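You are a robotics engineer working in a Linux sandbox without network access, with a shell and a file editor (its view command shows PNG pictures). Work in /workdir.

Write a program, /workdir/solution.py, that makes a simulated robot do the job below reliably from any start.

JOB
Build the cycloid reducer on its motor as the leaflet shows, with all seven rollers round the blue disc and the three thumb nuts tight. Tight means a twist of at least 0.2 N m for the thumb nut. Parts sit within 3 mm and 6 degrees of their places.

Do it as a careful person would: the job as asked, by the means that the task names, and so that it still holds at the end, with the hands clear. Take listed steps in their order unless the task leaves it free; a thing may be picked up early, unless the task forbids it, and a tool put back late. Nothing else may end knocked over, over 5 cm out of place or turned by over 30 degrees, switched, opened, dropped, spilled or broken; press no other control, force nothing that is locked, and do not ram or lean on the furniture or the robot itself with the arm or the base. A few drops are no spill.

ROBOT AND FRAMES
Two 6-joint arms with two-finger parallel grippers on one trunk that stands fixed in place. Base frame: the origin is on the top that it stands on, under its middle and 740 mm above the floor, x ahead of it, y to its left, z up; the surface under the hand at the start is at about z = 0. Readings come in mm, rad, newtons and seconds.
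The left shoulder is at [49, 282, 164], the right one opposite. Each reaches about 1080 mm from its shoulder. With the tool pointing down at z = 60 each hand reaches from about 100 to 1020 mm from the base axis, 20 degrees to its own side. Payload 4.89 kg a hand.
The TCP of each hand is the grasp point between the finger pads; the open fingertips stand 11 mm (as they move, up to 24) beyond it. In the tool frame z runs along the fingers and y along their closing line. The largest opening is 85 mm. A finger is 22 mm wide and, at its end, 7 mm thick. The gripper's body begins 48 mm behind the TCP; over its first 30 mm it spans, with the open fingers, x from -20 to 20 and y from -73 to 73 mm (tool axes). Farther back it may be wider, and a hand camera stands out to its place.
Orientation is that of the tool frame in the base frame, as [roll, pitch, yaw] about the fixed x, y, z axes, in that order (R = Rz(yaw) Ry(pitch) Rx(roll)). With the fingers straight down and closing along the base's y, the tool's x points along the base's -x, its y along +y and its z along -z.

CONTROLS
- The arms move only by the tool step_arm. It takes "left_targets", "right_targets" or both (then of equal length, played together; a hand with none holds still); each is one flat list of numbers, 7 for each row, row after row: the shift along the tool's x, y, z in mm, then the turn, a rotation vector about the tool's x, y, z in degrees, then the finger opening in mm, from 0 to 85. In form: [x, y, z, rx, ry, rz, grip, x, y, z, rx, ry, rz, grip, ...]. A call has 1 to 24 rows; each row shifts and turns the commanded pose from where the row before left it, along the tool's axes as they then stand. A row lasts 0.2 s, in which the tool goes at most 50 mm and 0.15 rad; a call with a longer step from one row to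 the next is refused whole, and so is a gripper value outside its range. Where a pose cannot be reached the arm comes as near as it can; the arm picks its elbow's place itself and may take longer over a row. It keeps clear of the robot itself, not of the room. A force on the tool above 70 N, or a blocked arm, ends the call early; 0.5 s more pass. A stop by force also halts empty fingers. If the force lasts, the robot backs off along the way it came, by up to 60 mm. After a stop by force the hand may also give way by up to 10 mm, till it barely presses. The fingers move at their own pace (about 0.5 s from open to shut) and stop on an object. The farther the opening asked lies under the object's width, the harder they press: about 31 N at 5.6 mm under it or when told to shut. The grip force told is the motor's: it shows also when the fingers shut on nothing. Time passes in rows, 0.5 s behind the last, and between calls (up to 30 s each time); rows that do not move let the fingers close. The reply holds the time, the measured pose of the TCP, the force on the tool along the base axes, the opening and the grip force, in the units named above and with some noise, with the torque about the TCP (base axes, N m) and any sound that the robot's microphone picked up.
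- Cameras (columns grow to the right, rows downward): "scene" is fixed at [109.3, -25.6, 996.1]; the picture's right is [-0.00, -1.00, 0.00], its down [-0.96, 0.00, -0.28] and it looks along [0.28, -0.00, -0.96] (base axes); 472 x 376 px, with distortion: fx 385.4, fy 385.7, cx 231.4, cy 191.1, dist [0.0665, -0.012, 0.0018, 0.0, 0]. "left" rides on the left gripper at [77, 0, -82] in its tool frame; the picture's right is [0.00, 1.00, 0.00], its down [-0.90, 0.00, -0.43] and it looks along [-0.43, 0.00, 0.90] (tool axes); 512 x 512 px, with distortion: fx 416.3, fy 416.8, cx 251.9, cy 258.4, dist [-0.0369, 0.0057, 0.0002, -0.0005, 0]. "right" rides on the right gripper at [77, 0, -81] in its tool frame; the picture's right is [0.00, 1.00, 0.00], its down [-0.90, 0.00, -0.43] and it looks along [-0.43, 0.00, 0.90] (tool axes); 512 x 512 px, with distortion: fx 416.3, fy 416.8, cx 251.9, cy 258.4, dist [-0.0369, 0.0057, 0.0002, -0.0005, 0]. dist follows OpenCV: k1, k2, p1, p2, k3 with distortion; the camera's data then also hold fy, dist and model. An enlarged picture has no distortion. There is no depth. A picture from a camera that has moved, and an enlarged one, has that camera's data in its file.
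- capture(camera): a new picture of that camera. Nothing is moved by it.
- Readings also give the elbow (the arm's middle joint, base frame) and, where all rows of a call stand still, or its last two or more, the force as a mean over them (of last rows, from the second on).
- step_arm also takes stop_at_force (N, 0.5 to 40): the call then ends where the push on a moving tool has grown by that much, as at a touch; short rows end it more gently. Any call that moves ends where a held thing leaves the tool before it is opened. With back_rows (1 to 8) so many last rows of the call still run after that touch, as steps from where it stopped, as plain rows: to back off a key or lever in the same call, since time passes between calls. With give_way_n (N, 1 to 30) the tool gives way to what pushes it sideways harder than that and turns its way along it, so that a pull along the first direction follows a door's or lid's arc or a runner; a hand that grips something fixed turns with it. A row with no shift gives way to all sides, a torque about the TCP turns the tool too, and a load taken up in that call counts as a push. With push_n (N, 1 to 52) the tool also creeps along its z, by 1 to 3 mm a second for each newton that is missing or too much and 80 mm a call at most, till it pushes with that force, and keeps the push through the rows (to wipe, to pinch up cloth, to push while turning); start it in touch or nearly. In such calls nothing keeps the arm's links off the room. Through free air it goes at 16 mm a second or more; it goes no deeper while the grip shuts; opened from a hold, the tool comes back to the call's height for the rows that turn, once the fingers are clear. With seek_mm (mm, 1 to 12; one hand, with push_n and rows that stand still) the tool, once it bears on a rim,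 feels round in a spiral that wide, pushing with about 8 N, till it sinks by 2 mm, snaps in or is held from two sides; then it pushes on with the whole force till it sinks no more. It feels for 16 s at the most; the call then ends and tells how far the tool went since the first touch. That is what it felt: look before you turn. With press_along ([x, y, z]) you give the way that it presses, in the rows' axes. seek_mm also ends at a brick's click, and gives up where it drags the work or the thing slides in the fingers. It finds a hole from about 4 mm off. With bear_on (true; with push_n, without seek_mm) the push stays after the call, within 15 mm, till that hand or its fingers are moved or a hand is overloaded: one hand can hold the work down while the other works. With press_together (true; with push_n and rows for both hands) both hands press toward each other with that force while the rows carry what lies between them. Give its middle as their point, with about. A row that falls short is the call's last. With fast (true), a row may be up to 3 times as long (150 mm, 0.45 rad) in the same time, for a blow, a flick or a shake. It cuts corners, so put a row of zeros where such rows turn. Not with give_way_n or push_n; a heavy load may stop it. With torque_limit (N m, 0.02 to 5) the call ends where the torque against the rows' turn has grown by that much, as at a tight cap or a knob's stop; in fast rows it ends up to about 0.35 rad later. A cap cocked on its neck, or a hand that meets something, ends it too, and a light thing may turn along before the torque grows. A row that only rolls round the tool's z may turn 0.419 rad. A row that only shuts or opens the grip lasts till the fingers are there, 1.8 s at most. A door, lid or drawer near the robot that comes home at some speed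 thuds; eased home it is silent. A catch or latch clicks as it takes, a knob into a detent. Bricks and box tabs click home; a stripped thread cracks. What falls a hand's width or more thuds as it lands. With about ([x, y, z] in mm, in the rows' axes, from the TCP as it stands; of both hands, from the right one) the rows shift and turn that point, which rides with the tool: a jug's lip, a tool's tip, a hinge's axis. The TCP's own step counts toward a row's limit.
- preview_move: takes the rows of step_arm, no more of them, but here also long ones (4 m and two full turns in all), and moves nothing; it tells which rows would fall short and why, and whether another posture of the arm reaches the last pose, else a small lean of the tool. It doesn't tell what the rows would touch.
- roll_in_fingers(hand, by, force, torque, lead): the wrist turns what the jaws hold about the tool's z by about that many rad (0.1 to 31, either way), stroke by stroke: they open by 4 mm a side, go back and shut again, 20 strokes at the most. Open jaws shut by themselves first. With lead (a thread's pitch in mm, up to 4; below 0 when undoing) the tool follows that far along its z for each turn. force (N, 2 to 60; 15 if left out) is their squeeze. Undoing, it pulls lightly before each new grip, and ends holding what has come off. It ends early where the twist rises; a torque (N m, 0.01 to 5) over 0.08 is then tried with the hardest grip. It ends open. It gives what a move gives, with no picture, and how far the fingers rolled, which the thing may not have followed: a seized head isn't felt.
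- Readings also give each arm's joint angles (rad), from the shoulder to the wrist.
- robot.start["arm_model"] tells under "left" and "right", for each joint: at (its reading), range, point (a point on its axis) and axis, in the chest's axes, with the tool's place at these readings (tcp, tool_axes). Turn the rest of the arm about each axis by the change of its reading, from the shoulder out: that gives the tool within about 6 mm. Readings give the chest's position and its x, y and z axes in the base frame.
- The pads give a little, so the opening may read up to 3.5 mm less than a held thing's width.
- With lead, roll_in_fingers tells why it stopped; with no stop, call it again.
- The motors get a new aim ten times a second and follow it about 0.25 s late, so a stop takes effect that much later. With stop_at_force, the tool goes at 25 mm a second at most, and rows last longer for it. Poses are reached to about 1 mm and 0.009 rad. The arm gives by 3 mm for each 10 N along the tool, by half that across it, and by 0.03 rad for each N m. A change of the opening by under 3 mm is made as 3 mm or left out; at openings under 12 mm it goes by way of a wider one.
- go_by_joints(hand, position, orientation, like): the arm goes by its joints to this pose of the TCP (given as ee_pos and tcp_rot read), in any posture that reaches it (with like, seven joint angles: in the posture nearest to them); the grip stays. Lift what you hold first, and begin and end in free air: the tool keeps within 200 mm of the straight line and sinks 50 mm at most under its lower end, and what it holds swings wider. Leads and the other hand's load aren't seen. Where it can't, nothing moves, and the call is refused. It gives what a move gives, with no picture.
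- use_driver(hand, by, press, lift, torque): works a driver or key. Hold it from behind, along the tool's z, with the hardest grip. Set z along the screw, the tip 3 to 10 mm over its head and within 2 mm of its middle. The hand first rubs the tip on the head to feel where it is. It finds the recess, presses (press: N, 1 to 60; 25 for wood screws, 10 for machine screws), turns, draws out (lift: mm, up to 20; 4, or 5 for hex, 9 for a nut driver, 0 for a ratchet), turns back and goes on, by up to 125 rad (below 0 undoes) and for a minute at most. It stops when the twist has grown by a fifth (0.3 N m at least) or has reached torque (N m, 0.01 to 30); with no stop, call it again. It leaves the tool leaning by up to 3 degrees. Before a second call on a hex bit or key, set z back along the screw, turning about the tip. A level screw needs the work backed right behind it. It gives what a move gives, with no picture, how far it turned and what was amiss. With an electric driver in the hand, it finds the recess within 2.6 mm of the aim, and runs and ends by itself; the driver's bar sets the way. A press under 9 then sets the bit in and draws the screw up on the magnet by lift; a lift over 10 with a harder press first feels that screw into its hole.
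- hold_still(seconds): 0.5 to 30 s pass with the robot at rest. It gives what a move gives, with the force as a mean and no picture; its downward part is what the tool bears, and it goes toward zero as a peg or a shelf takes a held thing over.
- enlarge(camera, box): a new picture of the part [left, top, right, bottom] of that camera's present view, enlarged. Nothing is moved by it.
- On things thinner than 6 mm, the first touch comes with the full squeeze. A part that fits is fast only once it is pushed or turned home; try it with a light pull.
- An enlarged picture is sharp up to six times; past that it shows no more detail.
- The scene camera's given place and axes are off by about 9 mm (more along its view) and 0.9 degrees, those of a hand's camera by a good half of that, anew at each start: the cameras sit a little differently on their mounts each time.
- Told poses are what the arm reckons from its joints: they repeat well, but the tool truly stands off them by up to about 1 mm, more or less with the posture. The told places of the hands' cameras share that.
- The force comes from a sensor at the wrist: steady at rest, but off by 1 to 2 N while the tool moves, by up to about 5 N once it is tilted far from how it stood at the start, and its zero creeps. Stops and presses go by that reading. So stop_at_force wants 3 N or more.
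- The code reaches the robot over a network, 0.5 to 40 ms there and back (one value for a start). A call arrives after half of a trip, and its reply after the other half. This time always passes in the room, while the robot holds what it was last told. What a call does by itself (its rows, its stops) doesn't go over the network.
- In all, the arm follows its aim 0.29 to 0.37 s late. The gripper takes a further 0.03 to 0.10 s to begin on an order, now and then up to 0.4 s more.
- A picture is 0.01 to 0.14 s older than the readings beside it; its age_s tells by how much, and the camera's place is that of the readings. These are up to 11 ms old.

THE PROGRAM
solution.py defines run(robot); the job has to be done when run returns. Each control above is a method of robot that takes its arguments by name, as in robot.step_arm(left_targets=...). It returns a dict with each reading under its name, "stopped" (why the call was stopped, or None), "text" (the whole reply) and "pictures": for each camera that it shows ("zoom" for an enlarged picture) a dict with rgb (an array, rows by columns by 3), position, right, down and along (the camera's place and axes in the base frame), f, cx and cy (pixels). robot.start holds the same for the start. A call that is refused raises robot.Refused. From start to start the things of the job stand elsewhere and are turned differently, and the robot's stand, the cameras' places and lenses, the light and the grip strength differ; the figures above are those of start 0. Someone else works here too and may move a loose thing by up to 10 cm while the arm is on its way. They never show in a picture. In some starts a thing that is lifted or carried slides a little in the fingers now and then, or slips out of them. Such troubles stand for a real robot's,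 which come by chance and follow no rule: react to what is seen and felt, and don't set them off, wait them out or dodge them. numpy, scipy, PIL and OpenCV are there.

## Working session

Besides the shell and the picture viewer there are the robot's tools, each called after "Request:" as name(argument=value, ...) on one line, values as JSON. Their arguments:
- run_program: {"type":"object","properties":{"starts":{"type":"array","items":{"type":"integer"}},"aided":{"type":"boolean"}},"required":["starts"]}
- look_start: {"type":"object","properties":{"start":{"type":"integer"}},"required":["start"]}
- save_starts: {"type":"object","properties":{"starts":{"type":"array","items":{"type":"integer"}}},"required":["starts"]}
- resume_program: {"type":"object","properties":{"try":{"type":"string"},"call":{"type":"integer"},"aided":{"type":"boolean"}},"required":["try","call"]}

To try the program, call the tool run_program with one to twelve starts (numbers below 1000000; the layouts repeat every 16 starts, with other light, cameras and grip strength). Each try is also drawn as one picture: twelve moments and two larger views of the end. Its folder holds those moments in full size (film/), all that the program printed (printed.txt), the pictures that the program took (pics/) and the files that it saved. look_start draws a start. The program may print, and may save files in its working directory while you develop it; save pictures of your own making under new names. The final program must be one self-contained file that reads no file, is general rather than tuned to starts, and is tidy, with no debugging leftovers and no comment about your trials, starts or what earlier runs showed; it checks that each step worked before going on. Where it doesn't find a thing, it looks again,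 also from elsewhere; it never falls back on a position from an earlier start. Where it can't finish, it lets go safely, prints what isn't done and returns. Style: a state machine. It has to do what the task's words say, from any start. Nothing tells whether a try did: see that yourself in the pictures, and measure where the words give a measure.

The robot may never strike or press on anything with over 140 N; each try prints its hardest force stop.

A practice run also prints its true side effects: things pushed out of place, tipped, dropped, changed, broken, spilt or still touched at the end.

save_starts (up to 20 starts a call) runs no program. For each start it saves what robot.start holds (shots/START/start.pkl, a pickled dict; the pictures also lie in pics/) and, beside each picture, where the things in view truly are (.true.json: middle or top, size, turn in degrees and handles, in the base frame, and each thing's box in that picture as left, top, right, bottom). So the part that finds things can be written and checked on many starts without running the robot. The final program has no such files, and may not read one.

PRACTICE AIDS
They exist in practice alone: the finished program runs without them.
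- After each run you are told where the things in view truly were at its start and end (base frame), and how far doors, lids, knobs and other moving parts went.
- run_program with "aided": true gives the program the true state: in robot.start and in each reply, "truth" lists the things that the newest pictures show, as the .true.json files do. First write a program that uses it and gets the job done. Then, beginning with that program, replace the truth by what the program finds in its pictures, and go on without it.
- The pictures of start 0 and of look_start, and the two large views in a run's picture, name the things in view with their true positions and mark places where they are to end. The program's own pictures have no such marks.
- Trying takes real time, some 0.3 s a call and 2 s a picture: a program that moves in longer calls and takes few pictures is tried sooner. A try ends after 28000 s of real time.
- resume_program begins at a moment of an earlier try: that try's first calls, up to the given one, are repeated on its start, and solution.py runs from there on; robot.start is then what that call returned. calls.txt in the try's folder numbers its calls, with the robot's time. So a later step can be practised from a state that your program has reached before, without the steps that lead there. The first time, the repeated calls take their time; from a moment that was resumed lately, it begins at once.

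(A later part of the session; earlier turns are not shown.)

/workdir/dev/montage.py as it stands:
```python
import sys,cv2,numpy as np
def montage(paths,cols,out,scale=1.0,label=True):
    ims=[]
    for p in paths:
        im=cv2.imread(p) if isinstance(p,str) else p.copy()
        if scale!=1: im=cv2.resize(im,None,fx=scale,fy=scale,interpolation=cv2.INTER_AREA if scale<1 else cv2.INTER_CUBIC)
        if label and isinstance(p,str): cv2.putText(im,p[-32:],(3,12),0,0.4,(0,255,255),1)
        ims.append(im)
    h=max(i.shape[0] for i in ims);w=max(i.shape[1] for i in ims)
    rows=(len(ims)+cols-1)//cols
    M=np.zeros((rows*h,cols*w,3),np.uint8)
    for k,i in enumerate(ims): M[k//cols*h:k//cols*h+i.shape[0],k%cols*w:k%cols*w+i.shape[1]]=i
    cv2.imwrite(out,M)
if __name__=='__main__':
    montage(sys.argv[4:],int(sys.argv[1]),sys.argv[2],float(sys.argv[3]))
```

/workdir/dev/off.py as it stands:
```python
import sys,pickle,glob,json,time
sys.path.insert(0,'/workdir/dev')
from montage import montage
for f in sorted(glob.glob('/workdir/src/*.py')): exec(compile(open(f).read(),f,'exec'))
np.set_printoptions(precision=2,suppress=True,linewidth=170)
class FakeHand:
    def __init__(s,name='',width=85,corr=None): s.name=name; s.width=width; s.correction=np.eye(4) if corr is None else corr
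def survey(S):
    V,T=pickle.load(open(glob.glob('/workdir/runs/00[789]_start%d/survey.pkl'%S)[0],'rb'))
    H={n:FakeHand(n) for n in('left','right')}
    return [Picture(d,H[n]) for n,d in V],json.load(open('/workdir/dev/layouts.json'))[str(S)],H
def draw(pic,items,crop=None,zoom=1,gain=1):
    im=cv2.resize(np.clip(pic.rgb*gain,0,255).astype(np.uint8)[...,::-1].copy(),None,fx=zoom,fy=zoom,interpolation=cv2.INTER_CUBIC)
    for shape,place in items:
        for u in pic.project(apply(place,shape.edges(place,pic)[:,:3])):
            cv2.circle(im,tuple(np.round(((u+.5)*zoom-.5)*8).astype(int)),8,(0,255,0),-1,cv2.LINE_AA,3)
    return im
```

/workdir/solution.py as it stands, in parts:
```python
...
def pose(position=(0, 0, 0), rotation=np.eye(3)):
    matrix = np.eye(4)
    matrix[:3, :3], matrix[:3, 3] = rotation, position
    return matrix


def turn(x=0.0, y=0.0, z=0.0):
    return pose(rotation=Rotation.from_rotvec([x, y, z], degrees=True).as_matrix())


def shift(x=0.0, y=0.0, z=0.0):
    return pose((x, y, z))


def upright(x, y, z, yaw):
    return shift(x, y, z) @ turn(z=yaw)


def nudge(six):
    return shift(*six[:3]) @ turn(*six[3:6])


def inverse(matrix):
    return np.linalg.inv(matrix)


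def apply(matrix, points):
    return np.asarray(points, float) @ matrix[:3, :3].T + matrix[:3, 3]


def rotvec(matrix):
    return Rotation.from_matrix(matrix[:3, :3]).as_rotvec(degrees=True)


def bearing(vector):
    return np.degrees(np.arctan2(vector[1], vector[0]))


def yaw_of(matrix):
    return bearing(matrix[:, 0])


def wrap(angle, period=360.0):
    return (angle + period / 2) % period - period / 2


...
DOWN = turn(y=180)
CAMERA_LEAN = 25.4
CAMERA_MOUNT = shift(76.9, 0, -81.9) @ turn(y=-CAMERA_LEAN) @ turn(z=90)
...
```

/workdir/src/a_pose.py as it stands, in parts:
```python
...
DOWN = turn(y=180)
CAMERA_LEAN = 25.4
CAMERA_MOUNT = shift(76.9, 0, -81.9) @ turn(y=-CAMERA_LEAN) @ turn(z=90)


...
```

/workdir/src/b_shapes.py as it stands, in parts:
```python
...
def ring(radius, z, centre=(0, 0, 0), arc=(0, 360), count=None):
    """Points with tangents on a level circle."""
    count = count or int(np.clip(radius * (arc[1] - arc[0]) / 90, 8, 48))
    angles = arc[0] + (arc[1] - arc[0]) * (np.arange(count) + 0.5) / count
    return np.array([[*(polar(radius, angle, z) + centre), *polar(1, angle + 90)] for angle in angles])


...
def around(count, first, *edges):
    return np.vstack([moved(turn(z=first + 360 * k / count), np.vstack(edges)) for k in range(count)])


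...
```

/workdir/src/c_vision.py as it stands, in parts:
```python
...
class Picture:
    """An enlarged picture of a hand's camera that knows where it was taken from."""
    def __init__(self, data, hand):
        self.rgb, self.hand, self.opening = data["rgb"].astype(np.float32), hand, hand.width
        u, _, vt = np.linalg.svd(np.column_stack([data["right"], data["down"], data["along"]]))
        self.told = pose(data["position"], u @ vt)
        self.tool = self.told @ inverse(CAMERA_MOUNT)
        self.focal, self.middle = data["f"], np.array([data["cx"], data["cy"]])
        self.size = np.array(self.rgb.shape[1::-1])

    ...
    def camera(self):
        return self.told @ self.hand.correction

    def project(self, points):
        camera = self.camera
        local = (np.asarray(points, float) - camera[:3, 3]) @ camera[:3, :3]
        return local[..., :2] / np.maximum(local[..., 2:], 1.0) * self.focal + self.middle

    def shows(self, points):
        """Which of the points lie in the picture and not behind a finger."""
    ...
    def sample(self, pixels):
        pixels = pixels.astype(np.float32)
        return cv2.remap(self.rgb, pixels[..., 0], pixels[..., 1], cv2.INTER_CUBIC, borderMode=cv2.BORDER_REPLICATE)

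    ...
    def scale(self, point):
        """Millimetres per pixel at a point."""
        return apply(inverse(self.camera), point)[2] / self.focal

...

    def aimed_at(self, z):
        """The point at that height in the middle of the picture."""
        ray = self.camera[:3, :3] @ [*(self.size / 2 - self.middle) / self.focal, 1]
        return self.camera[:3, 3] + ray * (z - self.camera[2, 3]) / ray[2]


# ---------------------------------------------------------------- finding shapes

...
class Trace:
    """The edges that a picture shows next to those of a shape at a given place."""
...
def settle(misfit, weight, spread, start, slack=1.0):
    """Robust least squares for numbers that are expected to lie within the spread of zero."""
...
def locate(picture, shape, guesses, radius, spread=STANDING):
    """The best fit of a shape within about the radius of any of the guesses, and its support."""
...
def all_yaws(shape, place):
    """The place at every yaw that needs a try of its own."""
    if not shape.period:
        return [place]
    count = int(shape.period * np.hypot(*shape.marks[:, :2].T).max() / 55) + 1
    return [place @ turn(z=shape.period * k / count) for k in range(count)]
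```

```bash
cd /workdir && cat > src/d_hand.py <<'EOF'


# ---------------------------------------------------------------- hands

class Hand:
    """One arm with its gripper and camera."""

    WRIST_OFFSET, WRIST_LENGTH, ROLL_RANGE = 133.5, 242.0, 172.0

    def __init__(self, robot, name):
        self.robot, self.name = robot, name
        self.side = 1 if name == "left" else -1
        self.base = np.array(robot.start["arm_model"][name]["point"][0][:2])
        self.correction = np.eye(4)
        self.bias = np.zeros(3)
        self.housing = None
        self.reading = robot.start
        self.aim = self.measured
        self.opening = float(np.clip(self.width, 0, 85))

    @property
    def measured(self):
        rotation = Rotation.from_euler("xyz", self.reading[self.name + "_tcp_rot"]).as_matrix()
        return pose(self.reading[self.name + "_ee_pos"] + self.bias, rotation)

    @property
    def width(self):
        return self.reading[self.name + "_grip_width"]

    @property
    def force(self):
        return np.array(self.reading[self.name + "_wrist_force"])

    def heading(self, tool):
        """The direction of the arm's plane when the tool is at this pose."""
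        way = apply(tool, (0, 0, -self.WRIST_LENGTH))[:2] - self.base
        return bearing(way) + self.side * np.degrees(np.arcsin(min(1, self.WRIST_OFFSET / np.hypot(*way))))

    def roll(self, tool):
        """The last joint's share of the tool's yaw."""
        return wrap(bearing(tool[:, 1]) - 90 - self.heading(tool))

    def rows(self, poses, step, swing):
        """Rows that lead through the poses, turning the way that the wrist's range allows."""
        rows, here = [], self.aim
        for goal in poses:
            start = here
            spin = self.roll(goal) - self.roll(start) + wrap(self.heading(goal) - self.heading(start))
            tilt = rotvec(inverse(start) @ turn(z=-spin) @ goal)
            way = goal[:3, 3] - start[:3, 3]
            count = int(np.ceil(max(1, np.linalg.norm(way) / step, (abs(spin) + np.linalg.norm(tilt)) / swing)))
            for part in np.arange(1, count + 1) / count:
                there = turn(z=spin * part) @ start @ turn(*tilt * part)
                there[:3, 3] = start[:3, 3] + way * part
                change = inverse(here) @ there
                rows.append([*change[:3, 3], *rotvec(change), self.opening])
                here = there
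        return rows

    def targets(self, rows):
        return {self.name + "_targets": [float(value) for row in rows for value in row]}

    def can_go(self, *poses):
        if any(abs(self.roll(goal)) > self.ROLL_RANGE for goal in poses):
            return False
        try:
            reply = self.robot.preview_move(**self.targets(self.rows(poses, 1000, 90)))
        except self.robot.Refused:
            return False
        return "fall short" not in reply["text"]

    def note(self, reply, aim=None):
        """Takes in a reply; the commanded pose is kept only where the tool has followed it."""
        self.reading = reply
        error = None if aim is None else inverse(aim) @ self.measured
        followed = error is not None and np.linalg.norm(error[:3, 3]) < 2.5 and np.linalg.norm(rotvec(error)) < 2
        if followed:
            self.aim = aim @ nudge(0.15 * np.concatenate([error[:3, 3], rotvec(error)]))
        else:
            self.aim = self.measured
        return followed

    def play(self, rows, **options):
        """Runs rows; tells whether the tool got to their end."""
        for first in range(0, len(rows), 24):
            batch, aim = rows[first:first + 24], self.aim
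            for row in batch:
                aim = aim @ nudge(row)
            reply = self.robot.step_arm(**self.targets(batch), **options)
            if not self.note(reply, None if reply["stopped"] else aim) and (
                    reply["stopped"] or first + 24 >= len(rows)):
                return False
        return True

    def go(self, *poses, step=40.0, swing=8.0, **options):
        return self.play(self.rows(poses, step, swing) + [self.still()], **options)

    def still(self):
        return [0, 0, 0, 0, 0, 0, self.opening]

    def grip(self, opening):
        self.opening = float(np.clip(opening, 0, 85))
        self.play([self.still()] * 3)

    def enlarge(self, box):
        data = self.robot.enlarge(camera=self.name, box=[int(round(edge)) for edge in box])["pictures"]["zoom"]
        picture = Picture(data, self)
        bias = self.bias + picture.tool[:3, 3] - self.measured[:3, 3]
        self.aim[:3, 3] += bias - self.bias
        self.bias = bias
        return picture

    def look(self, point, radius):
        """An enlarged picture of what lies within the radius of the point."""
        lens = self.robot.start["pictures"][self.name]
        local = apply(inverse(self.measured @ CAMERA_MOUNT @ self.correction), point)
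        size = lens["rgb"].shape[0]
        half = np.clip(1.05 * lens["f"] * radius * np.linalg.norm(local) / local[2] ** 2, size / 12, size / 2)
        middle = np.clip(lens["f"] * local[:2] / local[2] + (lens["cx"], lens["cy"]), half, size - half)
        return self.enlarge([*(middle - half), *(middle + half)])

    def look_around(self):
        """The whole view, then its four quarters."""
        size = self.robot.start["pictures"][self.name]["rgb"].shape[0]
        boxes = [(0, 0, 1, 1)] + [(u, v, u + 0.54, v + 0.54) for v in (0, 0.46) for u in (0, 0.46)]
        return [self.enlarge(size * np.array(box)) for box in boxes]


def view_pose(point, distance, yaw, lean=CAMERA_LEAN):
    """The tool's pose whose camera sees the point from that far, leaning that much from straight down."""
    return upright(*point, yaw) @ turn(y=-lean) @ DOWN @ turn(z=90) @ shift(z=-distance) @ inverse(CAMERA_MOUNT)
EOF
cat > src/e_scene.py <<'EOF'


# ---------------------------------------------------------------- reading the table

def hue(colour):
    """How red and how blue a colour is, each against its green."""
    colour = np.moveaxis(colour, -1, 0)
    return np.array([colour[0] - colour[1], colour[2] - colour[1]]) / (colour.sum(0) + 1)


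def is_orange(colour):
    red, blue = hue(colour)
    return (red > 0.08) & (blue < -0.1)


def find_housing(pictures):
    """The housing's place, but for whole sevenths of a turn; None if no picture shows it."""
    best = None, 0.8
    for picture in pictures:
        depth = ndimage.distance_transform_edt(ndimage.binary_fill_holes(is_orange(picture.rgb)))
        middle = picture.point_at(np.unravel_index(depth.argmax(), depth.shape)[::-1], PLATE)
        if 28 < depth.max() * picture.scale(middle) < 60:
            guesses = all_yaws(HOUSING, shift(middle[0], middle[1]))
            best = max(best, locate(picture, HOUSING, guesses, 25, (5, 5, 10, 0.5, 0.5, 5)), key=lambda hit: hit[1])
    return best[0]


def calibrate(hand, sights):
    """Sets how the camera sits on the hand, and the housing's place, from (picture, place) pairs of the housing."""
    traces = [Trace(picture, HOUSING, place, 0.5) for picture, place in sights]
    rough = upright(*sights[0][1][:2, 3], 0, yaw_of(sights[0][1]))

    def misfit(values):
        hand.correction = nudge(values)
        hand.housing = rough @ upright(values[6], values[7], 0, values[8])
        return np.concatenate([trace.misfit(hand.housing) for trace in traces])

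    values = np.zeros(9)
    for slack in (1000, 3):
        values = settle(misfit, np.concatenate([trace.weight for trace in traces]),
                        (8, 8, 15, 1, 1, 1, 30, 30, 5), values, slack)
    return np.median(np.abs(misfit(values)))


def with_posts(housing, pictures):
    """The housing turned by the sevenths that bring its three posts to where they are."""
    arms = around(3, 90, ring(5.5, POST_TOP, (POST_CIRCLE, 0, 0)))[:, :3]

    def orange_share(place):
        points = apply(place, arms)
        return np.mean([is_orange(picture.sample(picture.project(points)[None])) for picture in pictures])

    return max((housing @ turn(z=360 * k / 7) for k in range(7)), key=orange_share)
EOF
python3 - <<'EOF'
s=open('/workdir/src/c_vision.py').read()
i=s.index('    def aimed_at'); j=s.index('# ---------------------------------------------------------------- finding shapes')
s=s[:i]+'''    def point_at(self, pixel, z):
        """The point at that height that the pixel shows."""
        ray = self.camera[:3, :3] @ [*(pixel - self.middle) / self.focal, 1]
        return self.camera[:3, 3] + ray * (z - self.camera[2, 3]) / ray[2]


'''+s[j:]
open('/workdir/src/c_vision.py','w').write(s)
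EOF
cat > dev/x_survey.py <<'EOF'

import pickle
def run(robot):
    H={n:Hand(robot,n) for n in('left','right')}
    LOG=[]
    orig=Hand.enlarge
    def enl(self,box):
        data=self.robot.enlarge(camera=self.name, box=[int(round(e)) for e in box])["pictures"]["zoom"]
        p=Picture(data,self); bias=self.bias+p.tool[:3,3]-self.measured[:3,3]; self.aim[:3,3]+=bias-self.bias; self.bias=bias
        LOG.append(dict(hand=self.name,data=data,width=self.width,tag=TAG[0],bias=bias,tool=self.measured)); return p
    Hand.enlarge=enl; TAG=['']
    for h in H.values(): h.go(shift(z=430-h.aim[2,3])@h.aim)
    way=lambda h:[upright(430,h.side*560,430,0)@DOWN,upright(280,h.side*800,430,h.side*60)@DOWN,upright(60,h.side*820,430,h.side*80)@DOWN]
    H['left'].go(*way(H['left']))
    housing=None
    for h in (H['right'],H['left']):
        s=h.side; P=[]; TAG[0]='survey'
        if s>0: h.go(*way(h)[::-1])
        for pt,yaw,lean in (((400,s*330,0),0,0),((130,s*130,0),-s*100,10),((400,s*40,0),0,0)):
            ok=h.go(view_pose(pt,480,yaw,lean)); P+=h.look_around()
            if not ok: print('short',pt)
        rough=find_housing(P)
        top=apply(rough,(0,0,PLATE)); top[2]=PLATE; sights=[]; TAG[0]='calib'
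        for yaw,d in ((0,290),(-100,190),(0,190),(100,190)):
            ok=h.go(view_pose(top,d,yaw+0*s)); p=h.look(top,85)
            pl,sup=locate(p,HOUSING,[upright(*top[:2],0,yaw_of(rough))],20,(10,10,15,1,1,3)); sights.append((p,pl))
            if not ok or sup<.9: print('cal',ok,sup)
        r=calibrate(h,sights); h.housing=with_posts(h.housing,[p for p,_ in sights])
        print(h.name,np.round(h.correction[:3,3],1),np.round(rotvec(h.correction),2),np.round(h.housing[:2,3],2),round(yaw_of(h.housing),2),round(r,2))
        TAG[0]='shaft'; h.look(apply(h.housing,(0,0,76)),10)
        if s<0: h.go(shift(z=430-h.aim[2,3])@h.aim,*way(h))
    pickle.dump((LOG,{n:(h.correction,h.housing) for n,h in H.items()}),open('survey.pkl','wb'))
EOF
cat src/*.py dev/x_survey.py > solution.py
```

```text
(no output)
```

Request:
run_program(starts=[0,12])

```text
start 0: the program ran to its end; ended at 70 s after 60 calls; force stops 0; side effects: none; picture: runs/012_start0/film.png
truly, at the start (base frame, mm): reducer housing middle [301.0, -78.0, 46.0], turned 9.0 degrees; eccentric cam middle [92.0, -222.0, 6.0], turned -167.0 degrees; cam bearing middle [555.0, -180.0, 6.0], turned 137.0 degrees; lobed disc middle [403.0, -321.0, 5.0], turned 45.0 degrees; steel roller middle [143.0, 79.0, 15.0], turned 6.0 degrees; steel roller middle [438.0, 120.0, 15.0], turned 156.0 degrees; steel roller middle [220.0, 309.0, 15.0], turned 96.0 degrees; steel roller middle [262.0, 292.0, 15.0], turned 43.0 degrees; steel roller middle [400.0, 89.0, 15.0], turned 2.0 degrees; steel roller middle [434.0, 86.0, 15.0], turned 95.0 degrees; steel roller middle [385.0, 49.0, 15.0], turned -180.0 degrees; output flange middle [116.0, -118.0, 20.0], turned -6.0 degrees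; reducer cover middle [392.0, 250.0, 8.0], turned 92.0 degrees; output bearing middle [297.0, -319.0, 6.0], turned 86.0 degrees; thumb nut middle [186.0, -129.0, 7.0], turned -178.0 degrees; thumb nut middle [351.0, -188.0, 7.0], turned -45.0 degrees
truly, at the end (base frame, mm): reducer housing middle [301.0, -78.0, 46.0], turned 9.0 degrees; eccentric cam middle [92.0, -222.0, 6.0], turned -167.0 degrees; cam bearing middle [555.0, -180.0, 6.0], turned 137.0 degrees; lobed disc middle [403.0, -321.0, 5.0], turned 45.0 degrees; steel roller middle [143.0, 79.0, 15.0], turned 6.0 degrees; steel roller middle [438.0, 120.0, 15.0], turned 156.0 degrees; steel roller middle [220.0, 309.0, 15.0], turned 96.0 degrees; steel roller middle [262.0, 292.0, 15.0], turned 43.0 degrees; steel roller middle [400.0, 89.0, 15.0], turned 2.0 degrees; steel roller middle [434.0, 86.0, 15.0], turned 95.0 degrees; steel roller middle [385.0, 49.0, 15.0], turned -180.0 degrees; output flange middle [116.0, -118.0, 20.0], turned -6.0 degrees; reducer cover middle [392.0, 250.0, 8.0], turned 92.0 degrees; output bearing middle [297.0, -319.0, 6.0], turned 86.0 degrees; thumb nut middle [186.0, -129.0, 7.0], turned -178.0 degrees; thumb nut middle [351.0, -188.0, 7.0], turned -45.0 degrees
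right [ 0.3 -2.  -5.6] [-0.18  0.2  -0.26] [302.6  -83.94] 9.34 0.3
cal True 0.620517909526825
cal True 0.6632798314094543
left [ 0.5 -2.7  8.8] [-0.62  0.03 -0.26] [301.09 -83.26] 9.6 0.39

start 12: the program ran to its end; ended at 71 s after 60 calls; force stops 0; side effects: none; picture: runs/012_start12/film.png
truly, at the start (base frame, mm): reducer housing middle [352.0, -40.0, 46.0], turned -179.0 degrees; cam bearing middle [300.0, -385.0, 6.0], turned 168.0 degrees; lobed disc middle [191.0, -65.0, 5.0], turned -101.0 degrees; output flange middle [302.0, -199.0, 20.0], turned -76.0 degrees; reducer cover middle [333.0, 258.0, 8.0], turned 155.0 degrees; output bearing middle [440.0, -311.0, 6.0], turned 2.0 degrees; thumb nut middle [450.0, -451.0, 7.0], turned -144.0 degrees; thumb nut middle [294.0, -276.0, 7.0], turned -147.0 degrees; reducer leaflet middle [580.0, -61.0, 133.0], turned -89.0 degrees; relay middle [330.0, 403.0, 24.0], turned 0.0 degrees
truly, at the end (base frame, mm): reducer housing middle [352.0, -40.0, 46.0], turned -179.0 degrees; cam bearing middle [300.0, -385.0, 6.0], turned 168.0 degrees; lobed disc middle [191.0, -65.0, 5.0], turned -101.0 degrees; output flange middle [302.0, -199.0, 20.0], turned -76.0 degrees; reducer cover middle [333.0, 258.0, 8.0], turned 155.0 degrees; output bearing middle [440.0, -311.0, 6.0], turned 2.0 degrees; thumb nut middle [450.0, -451.0, 7.0], turned -144.0 degrees; thumb nut middle [294.0, -276.0, 7.0], turned -147.0 degrees; thumb nut middle [77.0, -305.0, 7.0], turned -82.0 degrees; roller holder middle [233.0, 100.0, 7.0], turned -90.0 degrees; reducer leaflet middle [580.0, -61.0, 133.0], turned -89.0 degrees
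cal True 0.23240667581558228
cal True 0.2998884320259094
cal True 0.2457747906446457
right [ 15.5 -13.1   0.2] [-4.35 -4.29  1.14] [359.54 -31.05] 178.69 14.35
left [-1.8  0.6 -1.1] [-0.15 -0.06 -0.03] [351.42 -35.  ] -178.78 0.21
```

```bash
cd /workdir && cat >> dev/off.py <<'EOF'
def load(path,calibrated=True):
    LOG,C=pickle.load(open(path,'rb')); H={n:FakeHand(n) for n in('left','right')}; P=[]
    for l in LOG:
        H[l['hand']].width=l['width']; p=Picture(l['data'],H[l['hand']]); p.tag=l['tag']; p.log=l; P.append(p)
    for n in H:
        H[n].housing=C[n][1] if n in C else None
        if calibrated and n in C: H[n].correction=C[n][0]
    return P,H
EOF
cat > dev/t.py <<'EOF'
exec(open('dev/off.py').read())
for S in (0,12):
  P,H=load('runs/012_start%d/survey.pkl'%S,False)
  for n,h in H.items():
    rough=find_housing([p for p in P if p.hand is h and p.tag=='survey']); sights=[]
    print(S,n,rough[:3,3])
    for p in [p for p in P if p.hand is h and p.tag=='calib']:
        t=time.time()
        pl,sup=locate(p,HOUSING,[upright(*rough[:2,3],z,yaw_of(rough)) for z in (0,-4,4,-8,8,-12,12,-16,16,-20,20,-24,24)],30,(10,10,15,1,1,3)); sights.append((p,pl))
        print('   ',pl[:3,3],sup,p.log['bias'],round(time.time()-t,2))
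    r=calibrate(h,sights)
    print(h.correction[:3,3],rotvec(h.correction),h.housing[:2,3],yaw_of(h.housing),r)
    for p,_ in sights:
        pl,sup=fit([p],HOUSING,h.housing,(5,5,5,.5,.5,3)); print('      ',(inverse(h.housing)@pl)[:3,3],rotvec(inverse(h.housing)@pl),sup)
    pl,sup=None,0
    for p in [p for p in P if p.hand is h and p.tag=='survey']:
        if p.shows(apply(h.housing,ring(40,58)[:,:3])).all():
            pl,sup=locate(p,HOUSING,[h.housing],10,(5,5,10,.01,.01,3)); print('   far',(inverse(h.housing)@pl)[:3,3],rotvec(inverse(h.housing)@pl),sup)
EOF
python3 dev/t.py
```

```text
0 left [298.1  -83.47   9.47]
    [296.42 -83.83   7.64] 0.9988475441932678 [-0.25 -0.37  0.84] 0.15
    [301.21 -79.58   8.17] 0.9987701177597046 [-0.36 -0.59  0.67] 0.16
    [297.16 -83.79   8.23] 0.9988788962364197 [-0.33 -0.47  0.86] 0.16
    [302.19 -86.79   8.33] 0.9984896779060364 [-0.39 -0.22  0.71] 0.16
[ 0.53 -2.71  8.76] [-0.62  0.03 -0.26] [301.09 -83.25] 9.595926065804207 0.38478699465834243
       [-0.02  0.04 -0.07] [0.04 0.06 0.  ] 0.9988471865653992
       [ 0.03 -0.03 -0.04] [ 0.04  0.02 -0.01] 0.9987697005271912
       [-0.24  0.06  0.05] [0.07 0.1  0.02] 0.9988790154457092
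       [-0.08  0.03  0.13] [0.01 0.12 0.03] 0.998489499092102
   far [-0.94 -0.39 -1.75] [ 0.   -0.    0.01] 0.9983487725257874
   far [-0.4   0.05 -0.68] [ 0.   -0.    0.02] 0.9984518885612488
0 right [303.34 -84.06  -7.06]
    [306.03 -85.37  -4.85] 0.9983363747596741 [ 1.44 -0.67 -0.27] 0.15
    [300.75 -87.35  -4.4 ] 0.9986964464187622 [ 1.06 -0.7   0.03] 0.16
    [306.17 -84.99  -4.63] 0.9985066056251526 [ 1.59 -0.77 -0.1 ] 0.15
    [303.   -80.24  -4.31] 0.9983116388320923 [ 1.4  -0.69 -0.18] 0.15
[ 0.35 -2.04 -5.56] [-0.18  0.2  -0.26] [302.6  -83.94] 9.343142705235469 0.2991652364910076
       [ 0.19 -0.02 -0.29] [ 0.   -0.06 -0.  ] 0.9983372092247009
       [-0.14 -0.1   0.03] [-0.11  0.12  0.01] 0.9986961483955383
       [ 0.09  0.02 -0.2 ] [0.02 0.02 0.01] 0.9985063672065735
       [-0.03  0.04  0.11] [ 0.11  0.04 -0.01] 0.9983111619949341
   far [ 0.7   0.71 -2.78] [ 0.   0.  -0.1] 0.9986540675163269
   far [-0.12  0.41 -1.02] [ 0.    0.   -0.08] 0.9985318779945374
   far [-0.61 -0.06 -2.37] [-0.    0.   -0.01] 0.9985726475715637
   far [-0.01  0.12 -0.84] [ 0.    0.   -0.02] 0.9987214207649231
12 left [348.61 -33.01  -0.91]
    [350.4  -32.87  -1.57] 0.9990271329879761 [ 0.52 -0.4   0.61] 0.15
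    [353.63 -34.54  -1.46] 0.9991710186004639 [ 0.29 -0.96  0.72] 0.15
    [350.55 -33.02  -1.22] 0.992023766040802 [ 0.38 -0.74  0.78] 0.15
    [349.48 -36.3   -1.44] 0.9918403625488281 [ 0.12 -0.48  0.62] 0.16
[-1.77  0.59 -1.15] [-0.15 -0.06 -0.03] [351.42 -35.  ] 26.930140545066006 0.20617718373096755
       [-0.11  0.06  0.05] [0.05 0.1  0.  ] 0.9990270137786865
       [0.15 0.11 0.03] [ 0.05 -0.13 -0.01] 0.9991706013679504
       [-0.21  0.06  0.28] [0.04 0.12 0.03] 0.992023766040802
       [-0.16 -0.22  0.03] [-0.21  0.12  0.  ] 0.9918398261070251
   far [-1.42  0.02 -0.58] [-0.   -0.    0.03] 0.9987586140632629
   far [-0.98  0.24  0.17] [ 0.    0.   -0.01] 0.99885493516922
12 right [341.12 -37.38 -20.39]
    [355.86 -23.11 -16.02] 0.9987426996231079 [ 3.08  0.68 -3.82] 0.13
    [361.36 -37.89 -15.72] 0.9990852475166321 [ 0.79 -1.37 -3.37] 0.13
    [356.26 -24.63 -15.86] 0.9989119172096252 [ 3.24  0.63 -3.38] 0.13
    [344.25 -31.91 -16.52] 0.9986473321914673 [ 1.08  2.44 -3.79] 0.16
[ -4.59   3.41 -15.83] [-0.21 -0.91 -0.5 ] [353.25 -33.34] 27.451154064112757 0.2404443154000495
       [-0.01 -0.15  0.08] [-0.18 -0.03 -0.03] 0.9987418055534363
       [-0.13 -0.09 -0.01] [-0.07  0.09 -0.04] 0.9990854263305664
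       [ 0.01 -0.08  0.11] [-0.16 -0.02 -0.02] 0.9989116191864014
       [ 0.22  0.03 -0.31] [-0.04 -0.15 -0.02] 0.9986482858657837
   far [-0.86 -0.57 -2.45] [-0.  0. -0.] 0.9986753463745117
```

```bash
cd /workdir && cat > dev/t.py <<'EOF'
exec(open('dev/off.py').read())
for S in (0,12):
  P,H=load('runs/012_start%d/survey.pkl'%S,False)
  last={}
  for p in P:
    T=shift(*-p.log['bias'])@p.log['tool']
    if p.tag!='survey' or p.size[0]==512 and p.focal<500: print(p.hand.name,p.tag,(inverse(T)@p.told)[:3,3],rotvec(inverse(T@CAMERA_MOUNT)@p.told))
    p.told=T@CAMERA_MOUNT; p.tool=T
  for n,h in H.items():
    rough=find_housing([p for p in P if p.hand is h and p.tag=='survey']); sights=[]
    for p in [p for p in P if p.hand is h and p.tag=='calib']:
        pl,sup=locate(p,HOUSING,[upright(*rough[:2,3],z,yaw_of(rough)) for z in (0,-4,4,-8,8,-12,12,-16,16,-20,20,-24,24)],30,(10,10,15,1,1,3)); sights.append((p,pl))
    r=calibrate(h,sights)
    print(S,n,h.correction[:3,3],rotvec(h.correction),h.housing[:2,3],yaw_of(h.housing),r)
    for p,_ in sights:
        pl,sup=fit([p],HOUSING,h.housing,(5,5,5,.5,.5,3)); print('      ',(inverse(h.housing)@pl)[:3,3],rotvec(inverse(h.housing)@pl))
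EOF
python3 dev/t.py
```

```text
right survey [ 76.03  -0.83 -81.84] [-0.09 -0.   -0.03]
right survey [ 77.98  -1.1  -81.09] [-0.12  0.08  0.07]
right survey [ 76.08  -0.53 -81.78] [-0.07 -0.03  0.  ]
right calib [ 75.54  -0.56 -81.55] [-0.06 -0.06  0.01]
right calib [ 76.53   1.22 -81.8 ] [-0.09 -0.04 -0.03]
right calib [ 75.36  -0.86 -81.75] [-0.04  0.06  0.03]
right calib [ 77.9   -1.52 -81.66] [-0.05  0.14 -0.  ]
right shaft [ 77.9   -1.52 -81.66] [-0.05  0.13  0.  ]
left survey [ 77.67  -0.11 -81.84] [-0.08  0.04  0.02]
left survey [ 76.54  -0.57 -82.53] [-0.06 -0.09  0.04]
left survey [ 77.85  -0.03 -82.12] [-0.08 -0.07 -0.04]
left calib [ 77.13  -0.27 -82.75] [ 0.01 -0.04  0.03]
left calib [ 76.33  -0.11 -82.5 ] [-0.05 -0.07  0.01]
left calib [ 77.23  -0.53 -82.75] [-0.    0.03  0.  ]
left calib [ 77.22   0.21 -82.45] [-0.12  0.13  0.05]
left shaft [ 77.2    0.31 -82.45] [-0.12  0.13  0.06]
0 left [ 0.81 -2.2   8.17] [-0.63 -0.04 -0.15] [301.61 -82.87] 9.482093427145465 0.37939180948792334
       [ 0.03  0.04 -0.12] [0.05 0.04 0.02]
       [0.03 0.01 0.05] [ 0.06 -0.02  0.  ]
       [-0.16  0.09 -0.03] [ 0.03  0.1  -0.01]
       [ 0.07 -0.14  0.18] [-0.07 -0.01  0.  ]
0 right [ 0.45 -2.09 -5.35] [-0.25  0.16  0.02] [301.4  -83.21] 9.053941311034245 0.5975509768826315
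       [ 0.14  0.09 -0.14] [ 0.1  -0.08  0.05]
       [ 0.1  -0.26 -0.12] [-0.13  0.02  0.01]
       [-0.11 -0.06 -0.22] [ 0.02 -0.01  0.03]
       [0.05 0.2  0.17] [ 0.12  0.01 -0.05]
right survey [ 74.15   0.51 -78.6 ] [-0.1  -0.09 -0.03]
right survey [ 74.9   -1.31 -78.42] [-0.01 -0.01  0.04]
right survey [ 74.33   0.59 -79.  ] [-0.14 -0.11 -0.01]
right calib [ 73.95   0.79 -77.95] [-0.1  -0.06 -0.01]
right calib [ 75.87   1.02 -78.36] [-0.13  0.03  0.07]
right calib [ 73.85   0.86 -78.35] [-0.13 -0.12 -0.02]
right calib [ 74.59  -1.38 -78.2 ] [ 0.08 -0.08 -0.05]
right shaft [ 74.59  -1.38 -78.2 ] [ 0.07 -0.06 -0.08]
left survey [ 77.23  -0.66 -82.35] [-0.11 -0.15 -0.06]
left survey [ 76.78   0.26 -82.61] [-0.12  0.02 -0.05]
left survey [ 77.16  -0.85 -82.52] [-0.09 -0.08 -0.05]
left calib [ 76.58  -0.3  -82.32] [-0.14 -0.05  0.  ]
left calib [ 76.19   0.41 -82.45] [-0.13  0.03  0.02]
left calib [ 76.67  -0.52 -82.55] [-0.1  -0.11  0.01]
left calib [ 77.47  -0.01 -82.45] [-0.06 -0.03 -0.05]
left shaft [ 77.45   0.09 -82.45] [-0.06 -0.04 -0.04]
12 left [-2.22  0.65 -1.58] [-0.32  0.08 -0.37] [351.16 -34.15] 27.307987074038937 0.34472605533661504
       [-0.11  0.08  0.11] [0.06 0.06 0.02]
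       [ 0.01  0.1  -0.04] [ 0.05 -0.08 -0.01]
       [0.02 0.11 0.16] [0.07 0.04 0.07]
       [-0.17 -0.21  0.07] [-0.11  0.11 -0.04]
12 right [ -5.21   3.93 -11.83] [-0.14 -0.78 -0.13] [351.84 -33.78] 27.112225329959468 0.3567522352406644
       [-0.08  0.16  0.26] [ 0.11 -0.03  0.02]
       [ 0.21 -0.1  -0.05] [-0.05 -0.14  0.05]
       [-0.08  0.11 -0.02] [ 0.18 -0.03  0.04]
       [-0.08  0.16 -0.06] [0.05 0.11 0.  ]
```

```bash
cd /workdir && python3 - <<'EOF'
import re
s=open('src/a_pose.py').read()
s=s.replace('''CAMERA_LEAN = 25.4
CAMERA_MOUNT = shift(76.9, 0, -81.9) @ turn(y=-CAMERA_LEAN) @ turn(z=90)
''','''CAMERA_LEAN = 25.4
''')
open('src/a_pose.py','w').write(s)
s=open('src/c_vision.py').read()
i=s.index('        self.rgb, self.hand, self.opening'); j=s.index('    def project')
s=s[:i]+'''        self.rgb, self.hand = data["rgb"].astype(np.float32), hand
        self.tool, self.opening = hand.measured, hand.width
        self.focal, self.middle = data["f"], np.array([data["cx"], data["cy"]])
        self.size = np.array(self.rgb.shape[1::-1])

    @property
    def camera(self):
        return self.tool @ self.hand.mount

'''+s[j:]
open('src/c_vision.py','w').write(s)
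s=open('src/d_hand.py').read()
s=s.replace('''        self.correction = np.eye(4)
        self.bias = np.zeros(3)
        self.housing = None
        self.reading = robot.start
        self.aim = self.measured
''','''        self.reading, self.lens = robot.start, robot.start["pictures"][name]
        self.aim = self.measured
        axes = Rotation.from_matrix(np.column_stack([self.lens[axis] for axis in ("right", "down", "along")]))
        self.mount = inverse(self.measured) @ pose(self.lens["position"], axes.as_matrix())
        self.housing = None
''').replace(' + self.bias, rotation',', rotation')
i=s.index('    def enlarge')
s=s[:i]+'''    def view_pose(self, point, distance, yaw, lean=CAMERA_LEAN):
        """The tool's pose from which the camera sees the point, leaning that much from straight down."""
        tool = upright(*point, yaw) @ turn(y=CAMERA_LEAN - lean) @ DOWN
        return tool @ shift(*-apply(self.mount, (0, 0, distance)))

    def enlarge(self, box):
        reply = self.robot.enlarge(camera=self.name, box=[int(round(edge)) for edge in box])
        return Picture(reply["pictures"]["zoom"], self)

    def look(self, point, radius):
        """An enlarged picture of what lies within the radius of the point."""
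        local = apply(inverse(self.measured @ self.mount), point)
        size, focal = len(self.lens["rgb"]), self.lens["f"]
        half = np.clip(1.05 * focal * radius * np.linalg.norm(local) / local[2] ** 2, size / 12, size / 2)
        middle = np.clip(focal * local[:2] / local[2] + (self.lens["cx"], self.lens["cy"]), half, size - half)
        return self.enlarge([*(middle - half), *(middle + half)])

    def look_around(self):
        """The whole view, then its four quarters."""
        boxes = [(0, 0, 1, 1)] + [(u, v, u + 0.54, v + 0.54) for v in (0, 0.46) for u in (0, 0.46)]
        return [self.enlarge(len(self.lens["rgb"]) * np.array(box)) for box in boxes]
'''
open('src/d_hand.py','w').write(s)
s=open('src/e_scene.py').read()
s=s.replace('''    rough = upright(*sights[0][1][:2, 3], 0, yaw_of(sights[0][1]))
''','''    mount, rough = hand.mount, upright(*sights[0][1][:2, 3], 0, yaw_of(sights[0][1]))
''').replace("hand.correction = nudge(values)","hand.mount = mount @ nudge(values)")
s=s.replace('''            guesses = all_yaws(HOUSING, shift(middle[0], middle[1]))
            best = max(best, locate(picture, HOUSING, guesses, 25, (5, 5, 10, 0.5, 0.5, 5)), key=lambda hit: hit[1])
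''','''            guesses = [guess for z in (0, -16, 16) for guess in all_yaws(HOUSING, shift(middle[0], middle[1], z))]
            best = max(best, locate(picture, HOUSING, guesses, 30, (5, 5, 10, 0.5, 0.5, 5)), key=lambda hit: hit[1])
''')
open('src/e_scene.py','w').write(s)
s=open('dev/off.py').read()
i=s.index('class FakeHand'); j=s.index('def draw'); k=s.index('def load')
s=s[:i]+'''class FakeHand:
    def __init__(s,name=''): s.name=name
LAY=json.load(open('/workdir/dev/layouts.json'))
'''+s[j:k]+'''def load(path):
    LOG,C=pickle.load(open(path,'rb')); H={n:FakeHand(n) for n in('left','right')}; P=[]
    for l in LOG:
        h=H[l['hand']]; h.width=l['width']; h.measured=l['tool']; p=Picture(l['data'],h); p.tag=l['tag']; p.log=l; P.append(p)
    for n in C: H[n].mount,H[n].housing=C[n]
    return P,H
def survey(S): return load(sorted(glob.glob('/workdir/runs/01[34]_start%d/survey.pkl'%S))[-1])
'''
open('dev/off.py','w').write(s)
EOF
cat > dev/x_survey.py <<'EOF'

import pickle
def run(robot):
    H={n:Hand(robot,n) for n in('left','right')}
    LOG=[]
    def enl(self,box):
        data=self.robot.enlarge(camera=self.name, box=[int(round(e)) for e in box])["pictures"]["zoom"]
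        LOG.append(dict(hand=self.name,data=data,width=self.width,tag=TAG[0],tool=self.measured)); return Picture(data,self)
    Hand.enlarge=enl; TAG=['']
    for h in H.values(): h.go(shift(z=430-h.aim[2,3])@h.aim)
    way=lambda h:[upright(430,h.side*560,430,0)@DOWN,upright(280,h.side*800,430,h.side*60)@DOWN,upright(60,h.side*820,430,h.side*80)@DOWN]
    H['left'].go(*way(H['left']))
    for h in (H['right'],H['left']):
        s=h.side; P=[]; TAG[0]='survey'; m0=h.mount
        if s>0: h.go(*way(h)[::-1])
        for pt,yaw,lean in (((400,s*330,0),0,0),((130,s*130,0),-s*100,10),((400,s*40,0),0,0)):
            ok=h.go(h.view_pose(pt,480,yaw,lean)); P+=h.look_around()
            if not ok: print('short',pt)
        rough=find_housing(P[::5])
        top=np.array([*rough[:2,3],PLATE]); sights=[]; TAG[0]='calib'
        for yaw,d in ((0,290),(-100,190),(0,190),(100,190)):
            ok=h.go(h.view_pose(top,d,yaw)); p=h.look(top,85)
            pl,sup=locate(p,HOUSING,[upright(*top[:2],z,yaw_of(rough)) for z in range(-28,29,4)],30,(10,10,15,1,1,3)); sights.append((p,pl))
            if not ok or sup<.9: print('cal',ok,sup)
        r=calibrate(h,sights); h.housing=with_posts(h.housing,[p for p,_ in sights]); c=inverse(m0)@h.mount
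        print(h.name,np.round(c[:3,3],1),np.round(rotvec(c),2),np.round(h.housing[:2,3],2),round(yaw_of(h.housing),2),round(r,2))
        TAG[0]='shaft'; h.look(apply(h.housing,(0,0,76)),10)
        if s<0: h.go(shift(z=430-h.aim[2,3])@h.aim,*way(h))
    pickle.dump((LOG,{n:(h.mount,h.housing) for n,h in H.items()}),open('survey.pkl','wb'))
EOF
cat src/*.py dev/x_survey.py > solution.py; rm runs/00[789]_start*/survey.pkl; df -h . | tail -1
```

```text
/dev/vda        252G  1.8G   80G   3% /
```

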